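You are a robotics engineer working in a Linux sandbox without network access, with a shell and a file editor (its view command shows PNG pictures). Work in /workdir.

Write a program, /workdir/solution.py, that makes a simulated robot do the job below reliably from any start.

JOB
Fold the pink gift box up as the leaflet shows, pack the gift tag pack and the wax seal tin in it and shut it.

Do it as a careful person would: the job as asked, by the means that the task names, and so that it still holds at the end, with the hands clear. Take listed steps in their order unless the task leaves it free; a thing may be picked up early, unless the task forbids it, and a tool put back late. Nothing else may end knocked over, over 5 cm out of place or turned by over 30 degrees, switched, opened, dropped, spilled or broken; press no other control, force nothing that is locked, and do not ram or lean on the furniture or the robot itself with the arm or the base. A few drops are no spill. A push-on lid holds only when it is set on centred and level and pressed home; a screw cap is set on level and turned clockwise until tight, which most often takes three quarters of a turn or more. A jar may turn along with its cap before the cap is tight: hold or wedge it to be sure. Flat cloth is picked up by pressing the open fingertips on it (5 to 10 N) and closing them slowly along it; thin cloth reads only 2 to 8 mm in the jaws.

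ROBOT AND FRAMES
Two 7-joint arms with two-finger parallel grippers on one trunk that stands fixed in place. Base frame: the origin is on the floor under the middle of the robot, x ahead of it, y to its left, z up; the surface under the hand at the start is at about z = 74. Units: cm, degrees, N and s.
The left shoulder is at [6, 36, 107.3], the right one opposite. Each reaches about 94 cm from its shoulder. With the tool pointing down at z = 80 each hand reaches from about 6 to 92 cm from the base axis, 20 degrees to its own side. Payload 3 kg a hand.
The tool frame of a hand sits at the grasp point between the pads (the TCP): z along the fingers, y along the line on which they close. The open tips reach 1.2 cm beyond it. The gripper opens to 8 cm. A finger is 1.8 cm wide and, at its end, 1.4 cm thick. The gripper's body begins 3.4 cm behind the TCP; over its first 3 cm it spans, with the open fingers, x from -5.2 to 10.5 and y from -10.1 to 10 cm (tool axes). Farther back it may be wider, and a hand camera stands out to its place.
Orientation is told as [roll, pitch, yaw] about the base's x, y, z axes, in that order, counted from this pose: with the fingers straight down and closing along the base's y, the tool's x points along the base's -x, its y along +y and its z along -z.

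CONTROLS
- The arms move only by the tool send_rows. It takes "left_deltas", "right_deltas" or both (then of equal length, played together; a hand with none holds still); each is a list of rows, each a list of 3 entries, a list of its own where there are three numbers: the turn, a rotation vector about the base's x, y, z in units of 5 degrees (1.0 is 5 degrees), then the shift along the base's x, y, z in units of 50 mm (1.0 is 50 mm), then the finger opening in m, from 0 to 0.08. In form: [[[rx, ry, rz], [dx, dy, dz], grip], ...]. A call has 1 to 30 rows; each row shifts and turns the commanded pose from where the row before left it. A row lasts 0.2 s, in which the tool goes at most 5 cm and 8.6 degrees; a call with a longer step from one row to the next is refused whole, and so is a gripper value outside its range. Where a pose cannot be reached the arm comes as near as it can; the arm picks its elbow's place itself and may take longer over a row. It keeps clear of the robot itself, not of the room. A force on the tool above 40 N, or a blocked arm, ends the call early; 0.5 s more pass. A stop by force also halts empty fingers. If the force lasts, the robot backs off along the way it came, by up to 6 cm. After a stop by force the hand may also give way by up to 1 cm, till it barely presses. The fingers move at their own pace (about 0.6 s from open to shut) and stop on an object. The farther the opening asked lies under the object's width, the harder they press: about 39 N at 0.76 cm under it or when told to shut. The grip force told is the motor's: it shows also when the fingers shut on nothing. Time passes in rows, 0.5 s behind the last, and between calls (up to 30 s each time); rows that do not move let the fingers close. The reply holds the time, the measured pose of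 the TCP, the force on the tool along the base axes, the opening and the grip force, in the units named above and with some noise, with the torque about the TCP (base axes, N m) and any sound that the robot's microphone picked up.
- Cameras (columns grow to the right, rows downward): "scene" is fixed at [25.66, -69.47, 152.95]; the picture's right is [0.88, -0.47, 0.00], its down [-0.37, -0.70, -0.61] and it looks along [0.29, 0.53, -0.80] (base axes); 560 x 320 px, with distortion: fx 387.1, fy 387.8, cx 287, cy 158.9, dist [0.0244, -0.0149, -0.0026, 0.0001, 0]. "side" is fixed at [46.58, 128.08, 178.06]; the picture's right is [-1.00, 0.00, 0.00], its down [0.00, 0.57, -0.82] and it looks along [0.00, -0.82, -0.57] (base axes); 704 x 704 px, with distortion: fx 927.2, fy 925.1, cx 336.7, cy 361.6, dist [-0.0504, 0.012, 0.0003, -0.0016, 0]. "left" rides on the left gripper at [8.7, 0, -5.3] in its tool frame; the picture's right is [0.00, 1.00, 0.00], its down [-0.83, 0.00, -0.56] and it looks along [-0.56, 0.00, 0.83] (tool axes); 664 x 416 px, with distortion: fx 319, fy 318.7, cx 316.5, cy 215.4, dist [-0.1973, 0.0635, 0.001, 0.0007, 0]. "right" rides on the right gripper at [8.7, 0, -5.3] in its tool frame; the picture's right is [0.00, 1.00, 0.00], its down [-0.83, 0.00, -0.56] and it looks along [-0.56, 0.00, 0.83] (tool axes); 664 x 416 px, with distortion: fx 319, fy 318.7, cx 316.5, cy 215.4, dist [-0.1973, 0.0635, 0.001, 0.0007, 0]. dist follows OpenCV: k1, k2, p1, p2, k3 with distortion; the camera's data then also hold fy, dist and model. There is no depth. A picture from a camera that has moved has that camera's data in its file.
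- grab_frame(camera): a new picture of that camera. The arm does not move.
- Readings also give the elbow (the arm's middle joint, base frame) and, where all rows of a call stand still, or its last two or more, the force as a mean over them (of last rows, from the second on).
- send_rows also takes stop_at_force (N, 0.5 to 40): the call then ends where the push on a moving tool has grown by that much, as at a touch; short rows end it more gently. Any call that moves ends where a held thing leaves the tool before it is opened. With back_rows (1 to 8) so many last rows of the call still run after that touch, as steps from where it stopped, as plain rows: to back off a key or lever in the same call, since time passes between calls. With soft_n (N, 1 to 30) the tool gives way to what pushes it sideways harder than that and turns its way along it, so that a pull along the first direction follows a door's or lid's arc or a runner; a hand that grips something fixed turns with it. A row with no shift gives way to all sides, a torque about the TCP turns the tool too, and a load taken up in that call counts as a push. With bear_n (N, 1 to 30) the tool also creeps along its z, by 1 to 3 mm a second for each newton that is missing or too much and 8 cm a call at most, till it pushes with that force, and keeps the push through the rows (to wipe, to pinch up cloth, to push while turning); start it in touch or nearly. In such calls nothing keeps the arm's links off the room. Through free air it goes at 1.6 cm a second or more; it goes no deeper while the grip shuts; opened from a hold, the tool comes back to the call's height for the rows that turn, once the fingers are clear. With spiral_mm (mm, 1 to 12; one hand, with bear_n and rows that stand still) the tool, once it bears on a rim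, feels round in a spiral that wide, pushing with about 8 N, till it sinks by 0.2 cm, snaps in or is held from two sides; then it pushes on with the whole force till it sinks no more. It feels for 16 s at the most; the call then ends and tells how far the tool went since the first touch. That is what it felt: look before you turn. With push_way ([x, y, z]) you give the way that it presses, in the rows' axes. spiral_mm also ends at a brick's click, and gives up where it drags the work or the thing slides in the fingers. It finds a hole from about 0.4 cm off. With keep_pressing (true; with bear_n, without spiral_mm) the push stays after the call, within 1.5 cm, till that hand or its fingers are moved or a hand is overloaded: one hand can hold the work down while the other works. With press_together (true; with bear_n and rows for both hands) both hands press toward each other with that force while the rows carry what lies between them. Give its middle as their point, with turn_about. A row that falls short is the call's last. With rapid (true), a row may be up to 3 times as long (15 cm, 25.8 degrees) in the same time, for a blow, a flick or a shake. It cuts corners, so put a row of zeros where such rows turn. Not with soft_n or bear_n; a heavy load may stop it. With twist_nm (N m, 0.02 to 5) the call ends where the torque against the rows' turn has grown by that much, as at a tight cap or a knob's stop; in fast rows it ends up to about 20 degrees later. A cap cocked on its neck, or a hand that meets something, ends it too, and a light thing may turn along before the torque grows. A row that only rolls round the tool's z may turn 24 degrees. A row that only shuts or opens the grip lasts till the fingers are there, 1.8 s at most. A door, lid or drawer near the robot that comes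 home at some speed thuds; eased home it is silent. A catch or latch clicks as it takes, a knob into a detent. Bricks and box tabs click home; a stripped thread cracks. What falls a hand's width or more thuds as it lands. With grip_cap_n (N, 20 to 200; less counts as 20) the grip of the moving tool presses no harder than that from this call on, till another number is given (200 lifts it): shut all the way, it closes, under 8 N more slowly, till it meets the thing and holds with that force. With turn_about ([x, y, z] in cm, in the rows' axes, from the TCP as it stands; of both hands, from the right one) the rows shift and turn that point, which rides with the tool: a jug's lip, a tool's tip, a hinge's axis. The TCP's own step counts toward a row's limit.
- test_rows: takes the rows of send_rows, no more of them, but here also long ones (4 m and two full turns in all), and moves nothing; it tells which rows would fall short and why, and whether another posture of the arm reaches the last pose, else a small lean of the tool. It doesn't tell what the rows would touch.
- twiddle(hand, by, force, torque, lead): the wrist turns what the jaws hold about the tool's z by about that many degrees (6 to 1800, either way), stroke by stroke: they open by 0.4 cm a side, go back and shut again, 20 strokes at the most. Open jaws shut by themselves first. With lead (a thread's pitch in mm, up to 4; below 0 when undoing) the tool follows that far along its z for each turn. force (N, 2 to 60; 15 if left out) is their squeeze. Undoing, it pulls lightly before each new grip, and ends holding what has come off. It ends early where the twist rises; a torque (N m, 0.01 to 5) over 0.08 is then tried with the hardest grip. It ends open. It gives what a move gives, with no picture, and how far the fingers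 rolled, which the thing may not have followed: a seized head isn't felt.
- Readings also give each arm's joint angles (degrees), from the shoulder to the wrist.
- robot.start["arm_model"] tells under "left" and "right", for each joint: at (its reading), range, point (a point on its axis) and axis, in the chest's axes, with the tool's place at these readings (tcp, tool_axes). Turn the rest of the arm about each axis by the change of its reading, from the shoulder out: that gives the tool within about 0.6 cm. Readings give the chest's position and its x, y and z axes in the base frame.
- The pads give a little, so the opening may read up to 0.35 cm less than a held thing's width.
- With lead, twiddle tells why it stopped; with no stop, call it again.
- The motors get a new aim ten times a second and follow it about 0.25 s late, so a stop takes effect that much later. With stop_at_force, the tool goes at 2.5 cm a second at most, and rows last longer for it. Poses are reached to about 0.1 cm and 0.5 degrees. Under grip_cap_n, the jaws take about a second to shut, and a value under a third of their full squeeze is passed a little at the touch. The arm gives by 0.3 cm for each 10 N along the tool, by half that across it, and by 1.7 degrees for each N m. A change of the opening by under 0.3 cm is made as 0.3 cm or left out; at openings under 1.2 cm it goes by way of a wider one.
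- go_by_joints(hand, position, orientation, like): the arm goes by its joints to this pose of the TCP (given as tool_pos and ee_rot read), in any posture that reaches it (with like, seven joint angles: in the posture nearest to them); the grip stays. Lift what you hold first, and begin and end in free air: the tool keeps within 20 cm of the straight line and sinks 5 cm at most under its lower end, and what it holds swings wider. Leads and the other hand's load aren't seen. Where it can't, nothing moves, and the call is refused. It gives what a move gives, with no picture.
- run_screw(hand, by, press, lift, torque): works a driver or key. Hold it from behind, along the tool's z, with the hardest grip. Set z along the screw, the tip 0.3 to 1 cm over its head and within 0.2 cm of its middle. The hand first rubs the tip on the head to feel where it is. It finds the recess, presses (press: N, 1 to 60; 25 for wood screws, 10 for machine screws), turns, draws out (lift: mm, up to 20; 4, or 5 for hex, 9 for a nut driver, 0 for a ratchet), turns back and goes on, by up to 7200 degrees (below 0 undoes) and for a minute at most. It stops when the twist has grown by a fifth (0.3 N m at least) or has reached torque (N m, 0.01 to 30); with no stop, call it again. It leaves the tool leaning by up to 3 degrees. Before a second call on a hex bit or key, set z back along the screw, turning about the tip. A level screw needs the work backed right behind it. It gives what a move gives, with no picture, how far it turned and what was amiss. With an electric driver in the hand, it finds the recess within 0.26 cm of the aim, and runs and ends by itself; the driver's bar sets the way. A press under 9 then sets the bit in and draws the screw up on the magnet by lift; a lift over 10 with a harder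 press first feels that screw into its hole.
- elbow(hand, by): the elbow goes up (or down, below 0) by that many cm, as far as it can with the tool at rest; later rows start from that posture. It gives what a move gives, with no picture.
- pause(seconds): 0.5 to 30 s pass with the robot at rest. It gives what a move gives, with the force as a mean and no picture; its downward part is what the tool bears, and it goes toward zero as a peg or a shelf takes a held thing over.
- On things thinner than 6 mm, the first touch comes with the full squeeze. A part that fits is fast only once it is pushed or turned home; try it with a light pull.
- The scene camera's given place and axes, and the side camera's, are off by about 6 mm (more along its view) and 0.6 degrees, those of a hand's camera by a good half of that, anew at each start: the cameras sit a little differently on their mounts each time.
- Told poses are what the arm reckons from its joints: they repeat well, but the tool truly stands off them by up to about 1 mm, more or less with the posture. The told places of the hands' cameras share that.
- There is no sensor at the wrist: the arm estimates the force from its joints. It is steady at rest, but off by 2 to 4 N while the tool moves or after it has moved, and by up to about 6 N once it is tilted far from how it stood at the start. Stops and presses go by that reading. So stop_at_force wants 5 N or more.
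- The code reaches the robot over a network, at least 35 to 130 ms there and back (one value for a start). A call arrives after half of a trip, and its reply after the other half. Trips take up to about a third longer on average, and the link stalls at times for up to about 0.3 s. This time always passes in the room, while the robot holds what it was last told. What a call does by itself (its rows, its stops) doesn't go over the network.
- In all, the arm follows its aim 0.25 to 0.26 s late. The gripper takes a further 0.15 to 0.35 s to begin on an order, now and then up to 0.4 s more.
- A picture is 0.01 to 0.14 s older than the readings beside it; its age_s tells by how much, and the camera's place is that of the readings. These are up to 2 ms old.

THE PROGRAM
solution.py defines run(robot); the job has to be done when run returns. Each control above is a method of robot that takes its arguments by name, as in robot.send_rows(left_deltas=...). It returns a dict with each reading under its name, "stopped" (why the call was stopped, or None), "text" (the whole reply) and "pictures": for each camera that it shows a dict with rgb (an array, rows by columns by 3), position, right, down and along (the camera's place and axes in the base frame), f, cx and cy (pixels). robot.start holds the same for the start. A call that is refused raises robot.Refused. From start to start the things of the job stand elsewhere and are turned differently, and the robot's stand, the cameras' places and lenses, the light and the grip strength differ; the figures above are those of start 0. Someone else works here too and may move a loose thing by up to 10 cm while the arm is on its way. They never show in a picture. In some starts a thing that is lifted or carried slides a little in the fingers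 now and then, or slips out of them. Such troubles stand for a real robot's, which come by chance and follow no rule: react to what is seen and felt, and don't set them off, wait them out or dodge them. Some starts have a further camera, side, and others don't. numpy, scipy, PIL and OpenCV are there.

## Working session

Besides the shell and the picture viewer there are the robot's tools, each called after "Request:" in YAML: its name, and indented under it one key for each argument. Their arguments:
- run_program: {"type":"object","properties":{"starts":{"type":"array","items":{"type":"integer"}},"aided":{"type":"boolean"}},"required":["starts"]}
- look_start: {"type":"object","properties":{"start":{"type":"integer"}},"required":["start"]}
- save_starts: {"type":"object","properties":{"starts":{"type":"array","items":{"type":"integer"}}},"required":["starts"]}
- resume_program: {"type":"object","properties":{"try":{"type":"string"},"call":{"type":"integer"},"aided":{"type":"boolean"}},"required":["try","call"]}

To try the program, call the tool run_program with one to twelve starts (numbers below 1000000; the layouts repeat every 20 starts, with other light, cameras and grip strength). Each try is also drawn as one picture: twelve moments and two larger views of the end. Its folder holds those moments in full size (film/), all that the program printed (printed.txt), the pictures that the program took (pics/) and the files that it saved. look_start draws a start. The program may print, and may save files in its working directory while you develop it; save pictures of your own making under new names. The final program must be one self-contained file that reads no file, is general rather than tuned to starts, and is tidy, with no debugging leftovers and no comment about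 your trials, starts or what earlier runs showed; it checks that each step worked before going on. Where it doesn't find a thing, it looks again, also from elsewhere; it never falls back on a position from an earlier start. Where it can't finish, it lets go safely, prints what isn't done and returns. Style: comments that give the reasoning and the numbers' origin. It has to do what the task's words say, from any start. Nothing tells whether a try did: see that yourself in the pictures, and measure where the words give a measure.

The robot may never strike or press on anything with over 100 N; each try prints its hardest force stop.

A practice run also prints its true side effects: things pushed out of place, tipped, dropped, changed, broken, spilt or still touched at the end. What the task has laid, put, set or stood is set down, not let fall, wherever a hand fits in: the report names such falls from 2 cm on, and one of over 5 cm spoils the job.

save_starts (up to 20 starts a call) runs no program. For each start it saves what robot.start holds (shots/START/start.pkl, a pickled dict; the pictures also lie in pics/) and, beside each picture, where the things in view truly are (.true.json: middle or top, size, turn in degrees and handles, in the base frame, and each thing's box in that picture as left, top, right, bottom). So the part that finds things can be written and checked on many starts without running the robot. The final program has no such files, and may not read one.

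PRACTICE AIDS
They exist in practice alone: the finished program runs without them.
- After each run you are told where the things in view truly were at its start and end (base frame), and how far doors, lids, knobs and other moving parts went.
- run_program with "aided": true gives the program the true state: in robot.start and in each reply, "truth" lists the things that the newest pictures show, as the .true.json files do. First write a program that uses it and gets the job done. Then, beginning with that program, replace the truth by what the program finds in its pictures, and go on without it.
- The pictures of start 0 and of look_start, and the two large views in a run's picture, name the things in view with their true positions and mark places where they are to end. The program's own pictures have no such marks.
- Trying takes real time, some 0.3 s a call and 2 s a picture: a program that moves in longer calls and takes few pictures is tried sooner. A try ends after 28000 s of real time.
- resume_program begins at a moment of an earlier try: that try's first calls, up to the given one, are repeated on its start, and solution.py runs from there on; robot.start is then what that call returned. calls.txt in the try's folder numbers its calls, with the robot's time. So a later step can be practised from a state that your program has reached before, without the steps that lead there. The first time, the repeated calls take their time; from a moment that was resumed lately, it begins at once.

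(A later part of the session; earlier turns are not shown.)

```bash
cd /workdir; cat src/a_*.py src/b_*.py
```

```text
"""Folds the pink gift box from its flat blank, packs the tag pack and the wax seal tin, and shuts it.

Units are cm, degrees and N. The box's own frame has its origin under the middle of the box floor, u across the box,
v towards its front wall and h up from the table. The blank is brought to lie with its front towards the robot's
left, so the left hand works the front and the right hand the back. One hand always holds the card while the other
folds it. Card springs back by about two fifths of a bend, so each crease is bent well past its final angle.
After each step a hand camera looks at the box, and a jointed model is fitted to its outline. That gives both the
box's place for the next step and the angles that tell whether the last one worked.
"""
import re
from collections import namedtuple
from contextlib import suppress

import cv2
import numpy as np
from scipy import ndimage, optimize
from scipy.spatial.transform import Rotation


def vec(*values):
    return np.array(values, float)


def sin(degrees):
    return np.sin(np.radians(degrees))


def cos(degrees):
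    return np.cos(np.radians(degrees))


def turn(axis, degrees):
    return Rotation.from_euler(axis, degrees, degrees=True).as_matrix()


def spin(axis, degrees):
    return Rotation.from_rotvec(degrees * np.asarray(axis, float), degrees=True).as_matrix()


def wrap(degrees, period=360):
    return (degrees + period / 2) % period - period / 2


# ----------------------------------------------------------------------------------------------------- the robot

HANDS = FRONT, BACK = "left", "right"
SHOULDERS = {FRONT: vec(6, 36), BACK: vec(6, -36)}
TABLE = 74.0
UP = vec(0, 0, 1)
DOWN = np.diag([-1.0, 1.0, -1.0])    # tool axes with the fingers down, closing along y (or v)
TO_FRONT = turn("z", -90) @ DOWN     # closing along u, the hand's camera towards the box's front
TO_BACK = turn("z", 90) @ DOWN       # closing along u, the camera towards its back
TIP, FINGER, HALF_PAD = 1.25, 1.35, 0.9   # a fingertip's reach beyond the TCP, its thickness and half its width

Pose = namedtuple("Pose", "pos rot grip", defaults=(None, None, None))   # None: as it is


class Hitch(Exception):
    """A move was stopped or did not feel right. The step is looked at and tried again."""


class GiveUp(Exception):
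    """A step could not be done."""


class Rig:
    """Turns absolute poses into the robot's relative rows, and so keeps track of what each hand was last told."""

    def __init__(self, robot):
        self.robot, self.reply, self.clicks = robot, robot.start, 0
        self.told = {hand: self.measured(hand) for hand in HANDS}

    def measured(self, hand):
        rot = Rotation.from_euler("xyz", self.reply[hand + "_ee_rot"], degrees=True).as_matrix() @ DOWN
        return Pose(vec(*self.reply[hand + "_tool_pos"]), rot, np.clip(self.reply[hand + "_opening"], 0, 8))

    def force(self, hand):
        return vec(*self.reply[hand + "_contact_force"])

    def resync(self, hand):
        self.told[hand] = self.measured(hand)._replace(grip=self.told[hand].grip)

    def play(self, paths, step=4.8, carrying=False, **options):
        """Runs each hand through its poses, the hands in step. Returns False if a touch ended it, as was asked."""
        rows, poses = {hand: [] for hand in paths}, {hand: [] for hand in paths}
        for k in range(max(map(len, paths.values()))):
            legs = {}
            for hand, path in paths.items():
                old = self.told[hand]
                new = Pose(*(o if n is None else n for o, n in zip(old, path[min(k, len(path) - 1)])))
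                legs[hand] = old, Rotation.from_matrix(new.rot @ old.rot.T).as_rotvec(degrees=True), new.pos - old.pos
                self.told[hand] = new
            # A row may turn 8.6 degrees and shift 5 cm; its units are 5 degrees, 5 cm and metres.
            needs = [max(np.linalg.norm(r) / 8.4, np.linalg.norm(d) / step, 1) for _, r, d in legs.values()]
            n = int(np.ceil(max(needs)))
            for hand, (old, r, d) in legs.items():
                grip = float(self.told[hand].grip)
                rows[hand] += [[(r / n / 5).tolist(), (d / n / 5).tolist(), grip / 100]] * n
                poses[hand] += [Pose(old.pos + d * i / n, spin(r, i / n) @ old.rot, grip) for i in range(1, n + 1)]
        for first in range(0, max(map(len, rows.values())), 30):
            deltas = {hand + "_deltas": rows[hand][first:first + 30] for hand in paths}
            self.reply = self.robot.send_rows(**deltas, **options)
            self.clicks += self.reply["text"].count("click")
            why = self.reply["stopped"]
            if not why:
                continue
            for hand in paths:
                self.resync(hand)
            if "left the tool" in why and not carrying:
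                # The jaws' hold on springy card comes and goes, which the robot takes for a lost thing.
                row = re.search(r"row (\d+)", why)
                rest = first + (int(row.group(1)) - 1 if row else 0)
                return self.play({hand: poses[hand][rest:] for hand in paths}, **options)
            if "stop_at_force" in options and "limit" not in why:
                return False
            raise Hitch(why.split(";")[0])
        return True

    def move(self, hand, *path, **options):
        return self.play({hand: path}, **options)

    def shift(self, hand, by, **options):
        return self.move(hand, Pose(self.told[hand].pos + by), **options)

    def grip(self, hand, opening, **options):
        self.move(hand, Pose(grip=opening), **options)

    def travel(self, paths, within=0.2):
        """A move that ends in free air. Pressing leaves the robot's own aim about 1 cm under the hand, and a stop
        leaves it unknown; in free air the hand is at its aim, so here the difference shows and is taken out."""
        self.play(paths)
        aims = {hand: [self.told[hand]] for hand in paths
                if np.linalg.norm(self.measured(hand).pos - self.told[hand].pos) > within}
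        for hand in aims:
            self.resync(hand)
        if aims:
            self.play(aims)

    def leave(self, paths):
        """A move away from the card. The force limit can trip as a press ends, and the move then starts anew."""
        for _ in range(2):
            with suppress(Hitch):
                return self.travel(paths)
        self.travel(paths)

    def rise(self, heights):
        """Takes hands straight up until the fingertips are at least so high over the table."""
        self.leave({hand: [Pose(np.maximum(self.told[hand].pos, (-np.inf, -np.inf, TABLE + TIP + height)))]
                    for hand, height in heights.items()})

    def elbows_out(self, hands, like):
        """The arms choose their elbows' places and over time draw them in, where the forearms are in each other's
        way. An elbow that is swung out shows in the second joint; `like` is such a posture for the pose at hand."""
        for hand in hands:
            if self.reply[hand + "_joint angles"][1] < like[1] - 12:
                pose = self.told[hand]
                angles = Rotation.from_matrix(pose.rot @ DOWN).as_euler("xyz", degrees=True)
                try:
                    self.reply = self.robot.go_by_joints(hand=hand, position=pose.pos.tolist(),
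                                                         orientation=angles.tolist(), like=like)
                except self.robot.Refused:
                    continue
                self.resync(hand)

    def wait(self, seconds):
        self.reply = self.robot.pause(seconds=seconds)
        self.clicks += self.reply["text"].count("click")

    def picture(self, camera):
        return self.robot.grab_frame(camera=camera)["pictures"][camera]


class Frame:
    """A frame on the table. A mirrored one has v reversed, for the same work with the hands' parts swapped."""

    def __init__(self, x=0.0, y=0.0, yaw=0.0, mirrored=False):
        self.x, self.y, self.yaw, self.origin = x, y, yaw, vec(x, y, TABLE)
        self.flip = np.diag([1.0, -1.0 if mirrored else 1.0, 1.0])
        self.axes = turn("z", yaw) @ self.flip
        self.front, self.back = (BACK, FRONT) if mirrored else (FRONT, BACK)

    def world(self, point):
        return self.origin + np.asarray(point, float) @ self.axes.T

    def local(self, point):
        return (point - self.origin) @ self.axes

    def pose(self, point, rot, grip=None, at=(0, 0, TIP)):
        """The pose that puts the tool's point `at` (between the fingertips if not given) on a point of this frame."""
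        return Pose(self.world(vec(*point) - rot @ at), self.axes @ rot @ self.flip, grip)


# ----------------------------------------------------------------------------------------------------- the blank

# Measured on the flat blank. Creases are taken as hinges in the middle of the card.
CARD = 0.3
HALF_U, HALF_V, EAR_V = 8.15, 7.65, 7.33       # the creases round the floor, and those of the ears
WALL, WALL_TOP, BACK_WALL, LID = 4.35, 0.6, 4.3, 14.3
WING_U, WING, FLAP_V, FLAP = 7.75, 3.55, -26.25, 3.6
RIM = 4.62                                     # the finished front wall's height
SIDE_REST = 87                                 # where a side stays once it is folded
FLAP_LIFTED, FLAP_REST = 17, 69                # where the flap stays after bends of 35 and of 125 degrees

Panel = namedtuple("Panel", "parent hinge out outline")


def across(u0, v0, u1, v1):
    return [(-u0, v0), (u0, v0), (u1, v1), (-u1, v1)]


def blank_panels():
    """Each panel with its parent, a point of its crease, the way it points while flat and its (convex) outline."""
    panels = {
        "floor": Panel(None, (0, 0), (0, 1), across(HALF_U, -HALF_V, HALF_U, HALF_V)),
        "front wall": Panel("floor", (0, HALF_V), (0, 1), across(8.35, HALF_V, 8.35, 12.0)),
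        "wall top": Panel("front wall", (0, 12.0), (0, 1), across(7.95, 12.0, 7.95, 12.6)),
        "inner wall": Panel("wall top", (0, 12.6), (0, 1), across(7.95, 12.6, 7.65, 16.7)),
        "back wall": Panel("floor", (0, -HALF_V), (0, -1), across(8.3, -HALF_V, 8.3, -11.95)),
        "lid": Panel("back wall", (0, -11.95), (0, -1), across(WING_U, -11.95, WING_U, FLAP_V)),
        "flap": Panel("lid", (0, FLAP_V), (0, -1), across(7.25, FLAP_V, 6.1, FLAP_V - FLAP)),
    }
    for s in (1, -1):
        for name, parent, hinge, out, outline in (
                ("side", "floor", (HALF_U, 0), (1, 0),
                 [(HALF_U, -EAR_V), (12.5, -EAR_V), (12.5, EAR_V), (HALF_U, EAR_V)]),
                ("front ear", ("side", s), (0, EAR_V), (0, 1),
                 [(8.5, EAR_V), (12.35, EAR_V), (12.35, 10.8), (11.4, 12.8), (8.5, 12.8)]),
                ("back ear", ("side", s), (0, -EAR_V), (0, -1),
                 [(8.5, -EAR_V), (12.35, -EAR_V), (12.35, -10.4), (11.4, -12.45), (8.5, -12.45)]),
                ("tab", "inner wall", (0, 16.7), (0, 1), [(2.65, 16.7), (6.35, 16.7), (6.2, 17.05), (2.8, 17.05)]),
                ("wing", "lid", (WING_U, 0), (1, 0),
                 [(WING_U, -12.7), (8.8, -13.1), (10.0, -14.4), (11.3, -16.6), (11.3, -24.4), (WING_U, -25.7)])):
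            panels[name, s] = Panel(parent, vec(*hinge) * (s, 1), vec(*out) * (s, 1), np.multiply(outline, (s, 1)))
    return panels


PANELS = blank_panels()


def slabs(angles):
    """The panels' corners in the box's frame, each as [underside, top side], with the creases at these angles."""
    placed, corners = {None: (np.eye(3), np.zeros(3))}, []
    for name, panel in PANELS.items():
        rot, shift = placed[panel.parent]
        if angles[name]:
            hinge, own = vec(*panel.hinge, CARD / 2), spin((panel.out[1], -panel.out[0], 0), angles[name])
            rot, shift = rot @ own, shift + rot @ (hinge - own @ hinge)
        placed[name] = rot, shift
        corners.append(np.array([[(u, v, h) for u, v in panel.outline] for h in (0, CARD)]) @ rot.T + shift)
    return corners


# Points along each panel's edges, 4 mm apart, as weights of its corners.
EDGE_WEIGHTS = [np.vstack([np.linspace(np.eye(len(outline))[k - 1], np.eye(len(outline))[k], endpoint=False,
                                       num=int(np.linalg.norm(vec(*outline[k]) - outline[k - 1]) / 0.4) + 1)
                           for k in range(len(outline))]) for *_, outline in PANELS.values()]


def edge_points(corners, faces):
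    return np.vstack([weights @ slab[face] for weights, slab, face in zip(EDGE_WEIGHTS, corners, faces)])
```

```bash
cd /workdir; cat src/c_vision.py; cat src/z_dbg.py; cat kin.py; cat mk.sh; cat tmp/ed.py; cat tmp/x.py
```

```text
# -------------------------------------------------------------------------------------------------------- seeing

# A finger of the open gripper as two blocks, pad and shank (tool frame, with 3 mm to spare).
FINGER_BLOCKS = [np.array([(x, side * y, z) for z, half, ys in levels for x in (-half, half) for y in ys])
                 for side in (1, -1) for levels in (((1.6, 1.2, (3.6, 5.8)), (-1.2, 1.4, (3.6, 6.6))),
                                                    ((-1.2, 1.4, (3.9, 6.8)), (-3.6, 2.0, (5.0, 10.0))))]
# The part of the table that the arms work on, as the cells of a map.
CELL = 0.15
GRID = np.stack(np.meshgrid(np.arange(20, 72, CELL), np.arange(-62, 54, CELL), indexing="ij"), axis=-1)

Fit = namedtuple("Fit", "box angles agreement")    # agreement: the share of the model's outline that lies on the card's
Match = namedtuple("Match", "place score")


class View:
    """A hand camera's picture, freed of the lens's distortion and sorted by colour.

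    Red and blue are taken as logarithms of their ratios to green, less those of the table's wood. That makes them
    independent of the light and of the camera's cast: the card then reads about (0.15, 0.32), white (-0.2, 0.25)
    and the pack's teal (-0.7, 0.25). The card's cut edges are grey, so only its faces count as pink.
    """
    BORDER = vec(70, 45)    # straightening widens the picture by so many pixels a side

    def __init__(self, picture, tool, mount):
        self.place, self.mount = vec(*picture["position"]), mount
        self.axes = np.array([picture[way] for way in ("right", "down", "along")])
        self.focus, centre = vec(picture["f"], picture.get("fy", picture["f"])), vec(picture["cx"], picture["cy"])
        self.centre = centre + self.BORDER
        lens, straight = (np.vstack([np.c_[np.diag(self.focus), c], (0, 0, 1)]) for c in (centre, self.centre))
        size = tuple(int(n) for n in picture["rgb"].shape[1::-1] + 2 * self.BORDER)
        maps = cv2.initUndistortRectifyMap(lens, vec(*picture.get("dist", [0] * 5)), None, straight, size, cv2.CV_32FC1)
        # The blur and the offset keep the grain of dark parts from reading as colour.
        rgb = cv2.remap(cv2.GaussianBlur(picture["rgb"].astype(np.float32), (0, 0), 0.7), *maps, cv2.INTER_LINEAR) + 4
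        self.seen = cv2.remap(np.ones(picture["rgb"].shape[:2], np.uint8), *maps, cv2.INTER_NEAREST) > 0
        self.seen &= ~self.cover([tool.pos + block @ tool.rot.T for block in FINGER_BLOCKS])
        self.seen = ndimage.binary_erosion(self.seen, iterations=2)

        red, blue = np.log(rgb[..., 0] / rgb[..., 1]), np.log(rgb[..., 2] / rgb[..., 1])
        wood = self.seen & (blue < np.percentile(blue[self.seen], 30))    # nothing large is yellower
        red, blue = red - np.median(red[wood]), blue - np.median(blue[wood])
        light = rgb[..., 1] / np.median(rgb[..., 1][wood])
        self.pink = self.seen & (red + blue > 0.25) & (red > -0.04) & (light > 0.12)
        self.teal = self.seen & (red < -0.42) & (light > 0.35)
        # A sheen takes the wood half way to white.
        self.white = np.clip((blue - 0.08) / 0.1, 0, 1) * (self.seen & (light > 0.65) & ~self.pink & ~self.teal)
        self.not_wood = self.seen & (np.hypot(red, blue) > 0.2)
        self.card = closed(self.pink, 5)    # with its slits and the cut edges within its outline
        self.votes = np.where(self.card, 1, -1) * self.seen
        self.outside = cv2.GaussianBlur(distance_from(self.card), (0, 0), 1)

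    def pixels(self, points):
        """`mount` is how far the camera truly sits off its told place: a shift (cm) and a small turn (radians)."""
        p = (points - self.place) @ self.axes.T - self.mount[:3]
        p = p + np.cross(self.mount[3:], p)
        return p[..., :2] / np.maximum(p[..., 2:], 1) * self.focus + self.centre

    def at(self, picture, points):
        return ndimage.map_coordinates(picture, np.moveaxis(self.pixels(points)[..., ::-1], -1, 0), float, order=1)

    def laid_flat(self, mask, height=0.0):
        """A mask as it lies on the table's map, for things whose top is at this height."""
        return self.at(mask, np.dstack([GRID, np.full(GRID.shape[:2], TABLE + height)]))

    def cover(self, shapes):
        """The pixels that these convex shapes cover."""
        mask = np.zeros(self.seen.shape, np.uint8)
        pixels = np.int32(16 * self.pixels(np.vstack(shapes)))
        for shape in np.split(pixels, np.cumsum([len(shape) for shape in shapes])[:-1]):
            cv2.fillConvexPoly(mask, cv2.convexHull(shape), 1, cv2.LINE_8, 4)
        return mask > 0

    def faces(self, corners):
        """For each slab 0 if the camera sees its underside, else 1."""
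        return [int((self.place - slab[0, 0]) @ (slab[1, 0] - slab[0, 0]) > CARD ** 2 / 2) for slab in corners]

    def box_cover(self, corners):
        return self.cover([slab[face] for slab, face in zip(corners, self.faces(corners))])


def closed(mask, radius):
    disc = cv2.getStructuringElement(cv2.MORPH_ELLIPSE, (2 * radius + 1,) * 2)
    return cv2.morphologyEx(mask.astype(np.uint8), cv2.MORPH_CLOSE, disc) > 0


def distance_from(mask):
    """In pixels from the mask's edge; below zero inside it."""
    return np.where(mask, 0.5 - ndimage.distance_transform_edt(mask), ndimage.distance_transform_edt(~mask) - 0.5)


def overlap(views, box, corners):
    """The pink pixels that the model covers, less the others."""
    corners = [box.world(slab) for slab in corners]
    return sum(view.votes[view.box_cover(corners)].sum() for view in views)


def slide_to_fit(views, box, angles, reach):
    """Moves the model, by first steps of `reach` cm, to where it overlaps the pink best."""
    corners, start = slabs(angles), vec(box.x, box.y, box.yaw)
    steps = dict(initial_simplex=[start, *(start + reach * np.diag((1, 1, 3)))], xatol=0.2, fatol=np.inf)
    best = optimize.minimize(lambda pose: -overlap(views, Frame(*pose), corners), start,
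                             method="Nelder-Mead", options=steps)
    return Frame(*best.x[:2], wrap(best.x[2]))


def rough_fit(views, box, angles, loose):
    """The best overlap near this state, with the `loose` creases tried at all angles. Where the outline cannot
    tell, as for an ear that no longer sticks out, a toll of a pixel a degree leaves the angle as it is."""
    box, given = slide_to_fit(views, box, angles, 3), angles
    for name in [*loose] * min(len(loose), 2):
        angles = max(({**angles, name: angle} for angle in (given[name], *range(-25, 106, 5))),
                     key=lambda bent: overlap(views, box, slabs(bent)) - abs(bent[name] - given[name]))
    return slide_to_fit(views, box, angles, 0.7), angles


def fine_fit(views, box, angles, loose=(), mounts=()):
    """Lays the model's outline on the card's to within a pixel, and fits these cameras' mounts along with it."""
    names = list(PANELS)[1:]
    start = np.r_[box.x, box.y, box.yaw, [angles[name] for name in names], np.zeros(6 * len(mounts))]
    # How far each may plausibly be off. A panel that lies flat stays flat; the mounts' figures are the robot's own.
    spread = np.r_[3, 3, 10, [10 if name in loose else 2.5 if angles[name] > 12 else 0.1 for name in names],
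                   np.tile([0.4] * 3 + [0.005] * 3, len(mounts))]

    def model(change):
        values = start + spread * change
        for mount, fitted in zip(mounts, values[3 + len(names):].reshape(-1, 6)):
            mount[:] = fitted
        box, bent = Frame(*values[:2], wrap(values[2])), {**angles, **dict(zip(names, values[3:]))}
        return box, bent, [box.world(slab) for slab in slabs(bent)]

    def outline(view, corners):
        faces, inner = view.faces(corners), ndimage.binary_erosion(closed(view.box_cover(corners), 7), iterations=2)
        shows = ndimage.binary_erosion(view.seen, iterations=4) & ~inner
        return view, faces, view.at(shows, edge_points(corners, faces)) > 0.5

    def gaps(change, outlines):
        corners = model(change)[2]
        return np.hstack([view.at(view.outside, edge_points(corners, faces)[used]) for view, faces, used in outlines])

    def misfit(change, outlines, stray):
        """Neighbouring points share their errors, so each counts for a third; gaps over `stray` pixels count less."""
        gap = gaps(change, outlines)
        return np.r_[np.sign(gap) * stray * np.sqrt(np.log1p((gap / stray) ** 2)) / 3, change]

    change = np.zeros(len(start))
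    for stray in (8, 3, 1.2):
        outlines = [outline(view, model(change)[2]) for view in views]
        change = optimize.least_squares(misfit, change, args=(outlines, stray), xtol=1e-3, ftol=1e-3, max_nfev=25).x
    agrees = np.abs(gaps(change, outlines)) < 2.5
    return Fit(*model(change)[:2], agrees.sum() / max(len(agrees), 60))


def fit_box(views, box, angles, expected):
    """Fits the model after a step that should have left some creases at the `expected` angles. It may have done
    so fully, by half or not at all; the fit starts from each, and a later one has to agree clearly better."""
    best = None
    for share in (1, 0.5, 0) if expected else (1,):
        bent = {**angles, **{name: angles[name] + share * (angle - angles[name]) for name, angle in expected.items()}}
        fit = fine_fit(views, *rough_fit(views, box, bent, expected), expected)
        if best is None or fit.agreement > best.agreement + 0.02:
            best = fit
    return best


def seek_box(views, angles):
    """Seeks the box in every direction about each view's largest pink patch. None if there is no such patch."""
    tries = []
    for view in views:
        patches = ndimage.label(view.laid_flat(view.card) > 0.5)[0]
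        sizes = np.bincount(patches.ravel(), minlength=2)[1:] * CELL ** 2
        if sizes.max() > 80:
            middle = GRID[patches == 1 + sizes.argmax()].mean(axis=0)
            tries += [slide_to_fit(views, Frame(*middle, yaw), angles, 5) for yaw in range(0, 360, 45)]
    return max(tries, key=lambda box: overlap(views, box, slabs(angles)), default=None)


def top_pattern(item, yaw):
    """Weights for the colours on and round an item's top; a perfect match sums to 1. The tin has a white label in
    a red rim, which reads as pink. The pack is white with a teal band 2.8 cm wide across its middle."""
    def share(zone):
        return zone / zone.sum()

    x, y = np.meshgrid(*[np.arange(-40, 41) * CELL] * 2, indexing="ij")
    if item.length == item.width:
        inside = item.width / 2 - np.hypot(x, y)
        return {"white": 0.7 * (share(inside > 0.5) - share(abs(inside + 0.2) < 0.3)),
                "pink": 0.3 * share(abs(inside - 0.2) < 0.15), "teal": -2 * share(inside > 0)}
    along, across = abs(x * cos(yaw) + y * sin(yaw)), abs(y * cos(yaw) - x * sin(yaw))
    inside = np.minimum(item.length / 2 - along, item.width / 2 - across)
    return {"white": 0.5 * (share((inside > 0) & (along > 1.4)) - share(abs(inside + 0.4) < 0.3)),
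            "teal": 0.5 * share((inside > 0) & (along < 1.4))}


def find_item(item, views):
    """Where an item's top matches the pictures best."""
    best = Match(None, 0.0)
    for view in views:
        maps = {colour: np.float32(view.laid_flat(getattr(view, colour), ITEM_HEIGHT + CARD / 2))
                for colour in top_pattern(item, 0)}
        for yaw in range(0, 180, 4) if item.length > item.width else [0]:
            score = sum(cv2.filter2D(maps[colour], -1, weights) for colour, weights in top_pattern(item, yaw).items())
            if score.max() > best.score:
                best = Match(Frame(*GRID.reshape(-1, 2)[score.argmax()], yaw), score.max())
    return best


class Room:
    """The free part of the table: whatever is neither wood nor the box is in the way."""
    EDGE = 34     # nearer than this lies the table's own edge, which the card may overhang ...
    PLINTH = 17   # ... up to the robot's plinth

    def __init__(self, views, box, angles):
        corners = [box.world(slab) for slab in slabs(angles)]
        others = [view.not_wood & ~ndimage.binary_dilation(view.box_cover(corners), iterations=7) for view in views]
        taken = np.any([view.laid_flat(mask, 1) > 0.5 for view, mask in zip(views, others)], axis=0)
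        self.taken = ndimage.binary_opening(taken, iterations=3) & (GRID[..., 0] > self.EDGE)
        self.clear = distance_from(self.taken) * CELL

    def clearance(self, points):
        cells = np.moveaxis((points - GRID[0, 0]) / CELL, -1, 0)
        clear = ndimage.map_coordinates(self.clear, cells, order=0, mode="nearest")
        return np.minimum(clear, points[..., 0] - self.PLINTH)

    def free_spot(self, near, radius):
        free = GRID[(self.clear > radius) & (GRID[..., 0] > self.EDGE + 4)]
        return min(free[::7], key=lambda spot: np.linalg.norm(spot - near), default=near)

    def slide(self, box, angles, goal):
        """Frames along which the box gets to the goal: the cheapest way over a lattice of places and turns, with a
        toll for coming within 2.5 cm of anything. The blank is 47 cm long and may have to swing between things."""
        xs, ys = goal.x + np.arange(-6, 19, 1.5), goal.y + np.arange(-42, 10, 1.5)
        yaws = goal.yaw + np.arange(-270, 271, 5)
        lattice = np.stack(np.meshgrid(xs, ys, yaws, indexing="ij"), axis=-1)
        rim = edge_points(slabs(angles), [1] * len(PANELS))[::3]
        room = np.stack([self.clearance(lattice[:, :, 0, None, :2] + (rim @ turn("z", yaw).T)[:, :2]).min(axis=-1)
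                         for yaw in yaws], axis=-1)
        toll, steps = 3 * np.clip(2.5 - room, 0, None) ** 2, np.indices((3, 3, 3)) - 1
        lengths = np.linalg.norm(steps, axis=0)
        cost = np.where(np.abs(lattice - (goal.x, goal.y, goal.yaw)).max(axis=-1) < 0.1, 0, 1e9)
        while True:
            cheaper = np.minimum(cost, toll + ndimage.grey_erosion(cost, structure=-lengths, mode="nearest"))
            if np.array_equal(cheaper, cost):
                break
            cost = cheaper
        # The box's turn can be undone either way round.
        starts = [(np.abs(xs - box.x).argmin(), np.abs(ys - box.y).argmin(), k)
                  for k in np.flatnonzero(np.abs(wrap(yaws - box.yaw)) <= 2.5)]
        way_there = [min(starts, key=cost.__getitem__)]
        while cost[way_there[-1]] > 0:
            around = np.clip(steps.reshape(3, -1).T + way_there[-1], 0, np.subtract(cost.shape, 1))
            way_there.append(min(map(tuple, around), key=cost.__getitem__))
        return [Frame(*lattice[node]) for node in way_there[1:-1]] + [goal]


import pickle
np.set_printoptions(precision=2, suppress=True)
NAMES={'left side':('side',1),'right side':('side',-1),'left front ear':('front ear',1),'right front ear':('front ear',-1),'left back ear':('back ear',1),'right back ear':('back ear',-1),'left lid wing':('wing',1),'right lid wing':('wing',-1),'lid flap':'flap','front wall':'front wall','wall top':'wall top','inner wall':'inner wall','back wall':'back wall','lid':'lid'}
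def short(n): return (''.join(w[0] for w in n[0].split())+'+-'[n[1]<0]) if isinstance(n,tuple) else {'lid':'LID','flap':'FL'}.get(n,''.join(w[0] for w in n.split()).upper())
class Log:
    def __init__(s,robot): s._r=robot; s.start=robot.start; s.Refused=robot.Refused; s.n=OFFSET; s.t=0; s.T={}; s.f=open('joints.txt','w'); s.note(robot.start); s.pics=0
    def note(s,r): s.T.update({t['name'].replace('pink gift box ',''):t for t in r.get('truth',[])})
    def show(s,cam='side'):
        s.grab_frame(camera=cam); b,a=true_box(s.T); print(f'   ({s.n}) {b.x:.1f} {b.y:.1f} {b.yaw:.1f}',' '.join(f'{short(n)}={x:.0f}' for n,x in a.items() if abs(x)>1.5 and abs(x-s.a.get(n,0))>1.5)); s.a=a
    a={}
    def __getattr__(s,k):
        f=getattr(s._r,k)
        def g(**kw):
            r=f(**kw); s.n+=1; s.t=r.get('time_s',s.t)
            if k=='grab_frame':
                s.note(r); pickle.dump((r['pictures'][kw['camera']],kw['camera'],dict(s.T)),open(f'v{s.n:03d}.pkl','wb'))
            elif 'left_joint angles' in r:
                jl,jr=r['left_joint angles'],r['right_joint angles']
                s.f.write(f"{s.n} {r['time_s']} {jl} {jr} {gap(jl,jr,r['left_opening'],r['right_opening'])} P {r['left_tool_pos']} {r['right_tool_pos']} F {r['left_contact_force']} {r['right_contact_force']} op {r['left_opening']} {r['right_opening']} {r['stopped'] or ''}\n"); s.f.flush()
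                odd=[l[:10]+l[-75:] if len(l)>85 else l for l in r.get('text','').split('\n') if l.startswith('heard') or 'reach' in l or 'short' in l]
                if odd: print('  ',s.n,*odd)
                if TRACE[0]<=s.n<=TRACE[1]: s.show()
            return r
        return g
def true_box(T):
    b=T['pink gift box']; yaw=b['yaw']-180
    ax=[np.degrees(np.arctan2(*(np.array(T[k]['axis'][:2])[::-1]))) for k in ('back wall','front wall','left side','right side') if k in T]
    d=[x for x in [(a-yaw+45)%90-45 for a in ax] if abs(x)<1.2]
    if d: yaw+=np.mean(d)
    return Frame(b['centre'][0],b['centre'][1],wrap(yaw)),{n:T[k]['now'] if k in T else 0 for k,n in NAMES.items()}
def true_item(T,item):
    t=T.get(item.name); return t and Frame(*t['centre'][:2],t['yaw']+90)
class Watched(Job):
    def tell(self,tag,names,q=None):
        R=self.rig.robot; b=self.box; out=f'[{R.n}|{R.t:.0f}]{tag} {b.x:.1f} {b.y:.1f} {b.yaw:.1f} q{LASTQ[0]:.2f}'
        if 'pink gift box' in R.T:
            tb,ta=true_box(R.T); e=tb.local(b.origin); out+=f' err {e[0]:.2f} {e[1]:.2f} {wrap(b.yaw-tb.yaw):.1f} '+' '.join(f'{short(n)}={self.angles[n]:.0f}/{ta[n]:.0f}' for n in names or [])
        else: out+=' '+' '.join(f'{short(n)}={self.angles[n]:.0f}' for n in names or [])
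        print(out)
    def look(self,expected=None): v=super().look(expected); self.tell('',expected); return v
    def look_from_side(self,*a): super().look_from_side(*a); self.tell('side',a[-1])
    def survey(self,expected=None): v=super().survey(expected); self.tell('S',expected); return v
    def calibrate(self):
        v=super().calibrate(); self.tell('C',[]); print('   mounts',*[np.r_[m[:3],np.degrees(m[3:])] for m in self.mounts.values()]); return v
    def spot(self,item,views):
        super().spot(item,views); f=self.items[item]; t=true_item(self.rig.robot.T,item)
        print(f'   {self.rig.robot.n} {item.name.split()[-1]} {f.x:.1f} {f.y:.1f} {f.yaw:.0f} s{LASTQ[1]:.2f}', f'err {f.x-t.x:.1f} {f.y-t.y:.1f}' if t else '')
LASTQ=[0,0]
_find_item=find_item
def find_item(*a): m=_find_item(*a); LASTQ[1]=m.score; return m
_fit_box,_fine_fit=fit_box,fine_fit
def fit_box(*a,**k): f=_fit_box(*a,**k); LASTQ[0]=f.agreement; return f
def fine_fit(*a,**k): f=_fine_fit(*a,**k); LASTQ[0]=f.agreement; return f
TRACE=(0,-1); OFFSET=0; FIRST=0; LAST=99; STATE=None; RELOOK=False
def fr(f): return f and [round(float(x),3) for x in (f.x,f.y,f.yaw)]
def state(job): return dict(box=fr(job.box),bench=fr(job.bench),angles={k:round(float(a),1) for k,a in job.angles.items()},mounts={h:m.round(5).tolist() for h,m in job.mounts.items()},items=[fr(job.items.get(i)) for i in ITEMS],grips={h:float(p.grip) for h,p in job.rig.told.items()})
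def setup(job):
    if not STATE: return
    job.box=Frame(*STATE['box']); job.bench=STATE['bench'] and Frame(*STATE['bench']); job.angles=STATE['angles']
    for h,m in STATE['mounts'].items(): job.mounts[h][:]=m
    job.items={i:Frame(*f) for i,f in zip(ITEMS,STATE['items']) if f}
    if FIRST<=2: job.survey()
    elif RELOOK: job.look()
def run(robot):
    job=Watched(Log(robot)); setup(job); f=open('states.txt','w')
    try:
        for k,s in enumerate(Job.STEPS):
            if FIRST<=k<=LAST: f.write(f'{k} {job.rig.robot.n} {state(job)}\n'); f.flush(); print('==',k,s.__name__); s(job)
        print('DONE',job.angles['back wall'],job.angles['lid'])
    except (GiveUp,Hitch) as e: print('GAVE UP',e)
def from_truth(job):
    R=job.rig.robot; job.overview(); 
    for c in HANDS: R.grab_frame(camera=c)
    job.box,a=true_box(R.T); job.angles.update(a); job.bench=Frame(job.box.x,3)
    job.items={i:true_item(R.T,i) or Frame(*i.parking) for i in ITEMS}
def sides(job,tag=''):
    R=job.rig.robot; R.grab_frame(camera='scene'); a=true_box(R.T)[1]; print(tag,R.n,' '.join(f"{short(n)}={a[n]:.0f}" for n in a if n[0] in('side','front ear','back ear') or n in STRIP))
import numpy as np
from scipy.spatial.transform import Rotation as Rot
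DH=[(0,33.3,0),(0,0,-90),(0,31.6,90),(8.25,0,90),(-8.25,38.4,-90),(0,0,90),(8.8,0,90)]
MIR=np.diag([1.,-1,1])
QLO=np.array([-164,-99,-164,6,-164,-33,-209.]); QHI=np.array([164,99,164,174,164,179,119.])
def frames(r):
    q=np.radians([r[0],r[1],r[2],-r[3],r[4],180-r[5],r[6]+45])
    T=np.eye(4); T[:3,3]=[6,-36,74]; out=[]
    for (a,d,al),t in zip(DH,q):
        ca,sa,c,s=np.cos(np.radians(al)),np.sin(np.radians(al)),np.cos(t),np.sin(t)
        T=T@np.array([[c,-s,0,a],[s*ca,c*ca,-sa,-d*sa],[s*sa,c*sa,ca,d*ca],[0,0,0,1]]); out.append(T)
    c,s=np.cos(np.radians(135)),np.sin(np.radians(135))
    out.append(T@np.array([[c,-s,0,0],[s,c,0,0],[0,0,1,20.7],[0,0,0,1]]))
    return out
SG=np.array([1,1,1,-1,1,-1,1.])
def ik(h,p,R,r,it=40):
    p=np.array(p,float)
    if h=='left': p=MIR@p; R=MIR@R@MIR
    r=np.array(r,float)
    for _ in range(it):
        F=frames(r); T=F[-1]
        e=np.r_[p-T[:3,3],20*Rot.from_matrix(R@T[:3,:3].T).as_rotvec()]
        if np.linalg.norm(e)<.02: break
        J=np.array([np.r_[np.cross(f[:3,2],T[:3,3]-f[:3,3]),20*f[:3,2]]*s for f,s in zip(F,SG)]).T
        e*=min(1,6/np.linalg.norm(e))
        W=np.array([1,1,.1,1,1,1,1]); r=np.clip(r+np.degrees(W*(J.T@np.linalg.solve((J*W)@J.T+.5*np.eye(6),e))),QLO,QHI)
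    return r,np.linalg.norm(e)
def line(a,b,r,n): return [(*p,r) for p in np.linspace(a,b,n)]
SPH={2:line((0,0,-10),(0,0,-6),6,2)+line((8.25,2,0),(8.25,6,0),5.6,2)+[(4,3,-3,6)],
   3:line((0,0,2),(0,0,6),5.6,2)+line((-8.25,6,0),(-8.25,9.5,0),6,2)+[(-4,3,3,6)],
   4:line((0,0,-23),(0,3,-18),5.5,2)+line((0,7,-14),(0,9.5,-5),3.6,4)+[(0,4,0,5.4),(0,8,0,5)],
   5:[(0,0,0,5.2),(4.4,0,0.5,5)]+line((8.8,-1,0),(8.8,4,0),4.6,3),
   6:[(0,0,6.5,4.6),(3.5,3.5,8,2.5),(5.5,5.5,8.5,2.2)],
   7:line((0,-8,-5.7),(0,8,-5.7),2.5,7)+line((0,-8,-8),(0,8,-8),2.5,7)+[(-3.7,0,-5.5,2.3),(-3.7,0,-7.3,2.3),(8.9,0,-6.2,2.5),(4,0,-8.3,1),(6,0,-7.5,1)]}
def spheres(h,r,g=0):
    F=frames(r); out=[]; names=[]
    for k,L in SPH.items():
        if k==7: L=L+[(0,s*(g/2+.7),.4,1.2) for s in(-1,1)]+[(0,s*(g/2+1.6),-1.8,1.5) for s in(-1,1)]
        L=np.array(L); out.append(np.c_[L[:,:3]@F[k][:3,:3].T+F[k][:3,3],L[:,3]]); names+=[(k+1,i) for i in range(len(L))]
    S=np.vstack(out)
    if h=='left': S[:,1]*=-1
    return S,names
def gap(rl,rr,gl=0,gr=0):
    A,na=spheres('left',rl,gl); Bs,nb=spheres('right',rr,gr)
    D=np.linalg.norm(A[:,None,:3]-Bs[None,:,:3],axis=2)-A[:,None,3]-Bs[None,:,3]
    i,j=np.unravel_index(D.argmin(),D.shape); return round(float(D[i,j]),1),na[i],nb[j]
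HOME=[10,0,5,130,0,48,12]
def check(pl,Rl,pr,Rr,gl=0,gr=0):
    rl,el=ik('left',pl,Rl,HOME,200); rr,er=ik('right',pr,Rr,HOME,200)
    return gap(rl,rr,gl,gr),rl.round(),rr.round(),round(el,2),round(er,2)
def swivel(q,F=None):
    F=F or frames(q); S=F[1][:3,3]; E=F[3][:3,3]; W=F[4][:3,3]; a=(W-S)/np.linalg.norm(W-S); up=np.array([0,0,1.])-a*a[2]; up/=np.linalg.norm(up)
    e=E-S; return np.degrees(np.arctan2(e@np.cross(a,up),e@up))
def iks(h,p,R,r,sw,it=40):
    p=np.array(p,float)
    if h=='left': p=MIR@p; R=MIR@R@MIR
    r=np.array(r,float)
    for _ in range(it):
        F=frames(r); T=F[-1]; s0=swivel(r,F)
        e=np.r_[p-T[:3,3],20*Rot.from_matrix(R@T[:3,:3].T).as_rotvec(),.02*(sw-s0)]
        if np.linalg.norm(e)<.02: break
        J=np.array([np.r_[np.cross(f[:3,2],T[:3,3]-f[:3,3]),20*f[:3,2]]*s for f,s in zip(F,SG)]).T
        J=np.vstack([J,[.02*(swivel(r+.1*np.eye(7)[i])-s0)/np.radians(.1) if i<4 else 0 for i in range(7)]])
        e*=min(1,6/np.linalg.norm(e))
        r=np.clip(r+np.degrees(J.T@np.linalg.solve(J@J.T+.05*np.eye(7),e)),QLO,QHI)
    return r,np.linalg.norm(e[:6])
cat src/[a-f]_*.py kin.py src/z_dbg.py "$@" > solution.py
def sub(path, a, b):
    s=open(path).read(); assert s.count(a)==1,(path,a,s.count(a)); open(path,'w').write(s.replace(a,b))
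def cut(path, a, b, new):
    s=open(path).read(); i=s.index(a); j=s.index(b,i); open(path,'w').write(s[:i]+new+s[j:])
D,F,C,A,B='src/d_fold.py','src/f_main.py','src/c_vision.py','src/a_rig.py','src/b_model.py'
LAST=99
_run=run
def prelude(robot,goal):
    job=Job(Log(robot)); rig=job.rig; R=rig.robot
    job.overview()
    for k in range(10):
        box=true_box(R.T)[0]; print('pre',fr(box))
        d=wrap(goal-box.yaw)
        if d<2: break
        if box.y<-32:
            flap=Flap(box,(-WING_U,-17.5),(-1,0),WING,turn('z',-90)@DOWN)
            rig.travel({BACK:[flap.at(2,9)]}); feel_edge(rig,BACK,flap)
            rig.shift(BACK,-(box.axes@flap.out)*3,step=0.6); job.overview(); continue
        rig.travel({BACK:[Pose(vec(48,-50,108),DOWN)]})
        flap=Flap(box,(HALF_U,5),(1,0),WALL,turn('z',-90)@DOWN)
        rig.travel({FRONT:[flap.at(2,7)]})
        feel_edge(rig,FRONT,flap)
        rig.shift(FRONT,-(box.axes@flap.out)*min(7,max(0.2,np.radians(d)*19-1)),step=0.6)
        job.overview()
    return rig.reply
class Again:
    def __init__(s,r,start): s._r=r; s.start=start; s.Refused=r.Refused
    def __getattr__(s,k): return getattr(s._r,k)
def run(robot):
    import os
    n=int(re.findall(r'start(\d+)',os.getcwd())[0]) if 'start' in os.getcwd() else int(robot.start['pictures']['left']['rgb'].sum())
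    goal=GOAL
    _run(Again(robot,prelude(robot,goal)))
GOAL=105
```

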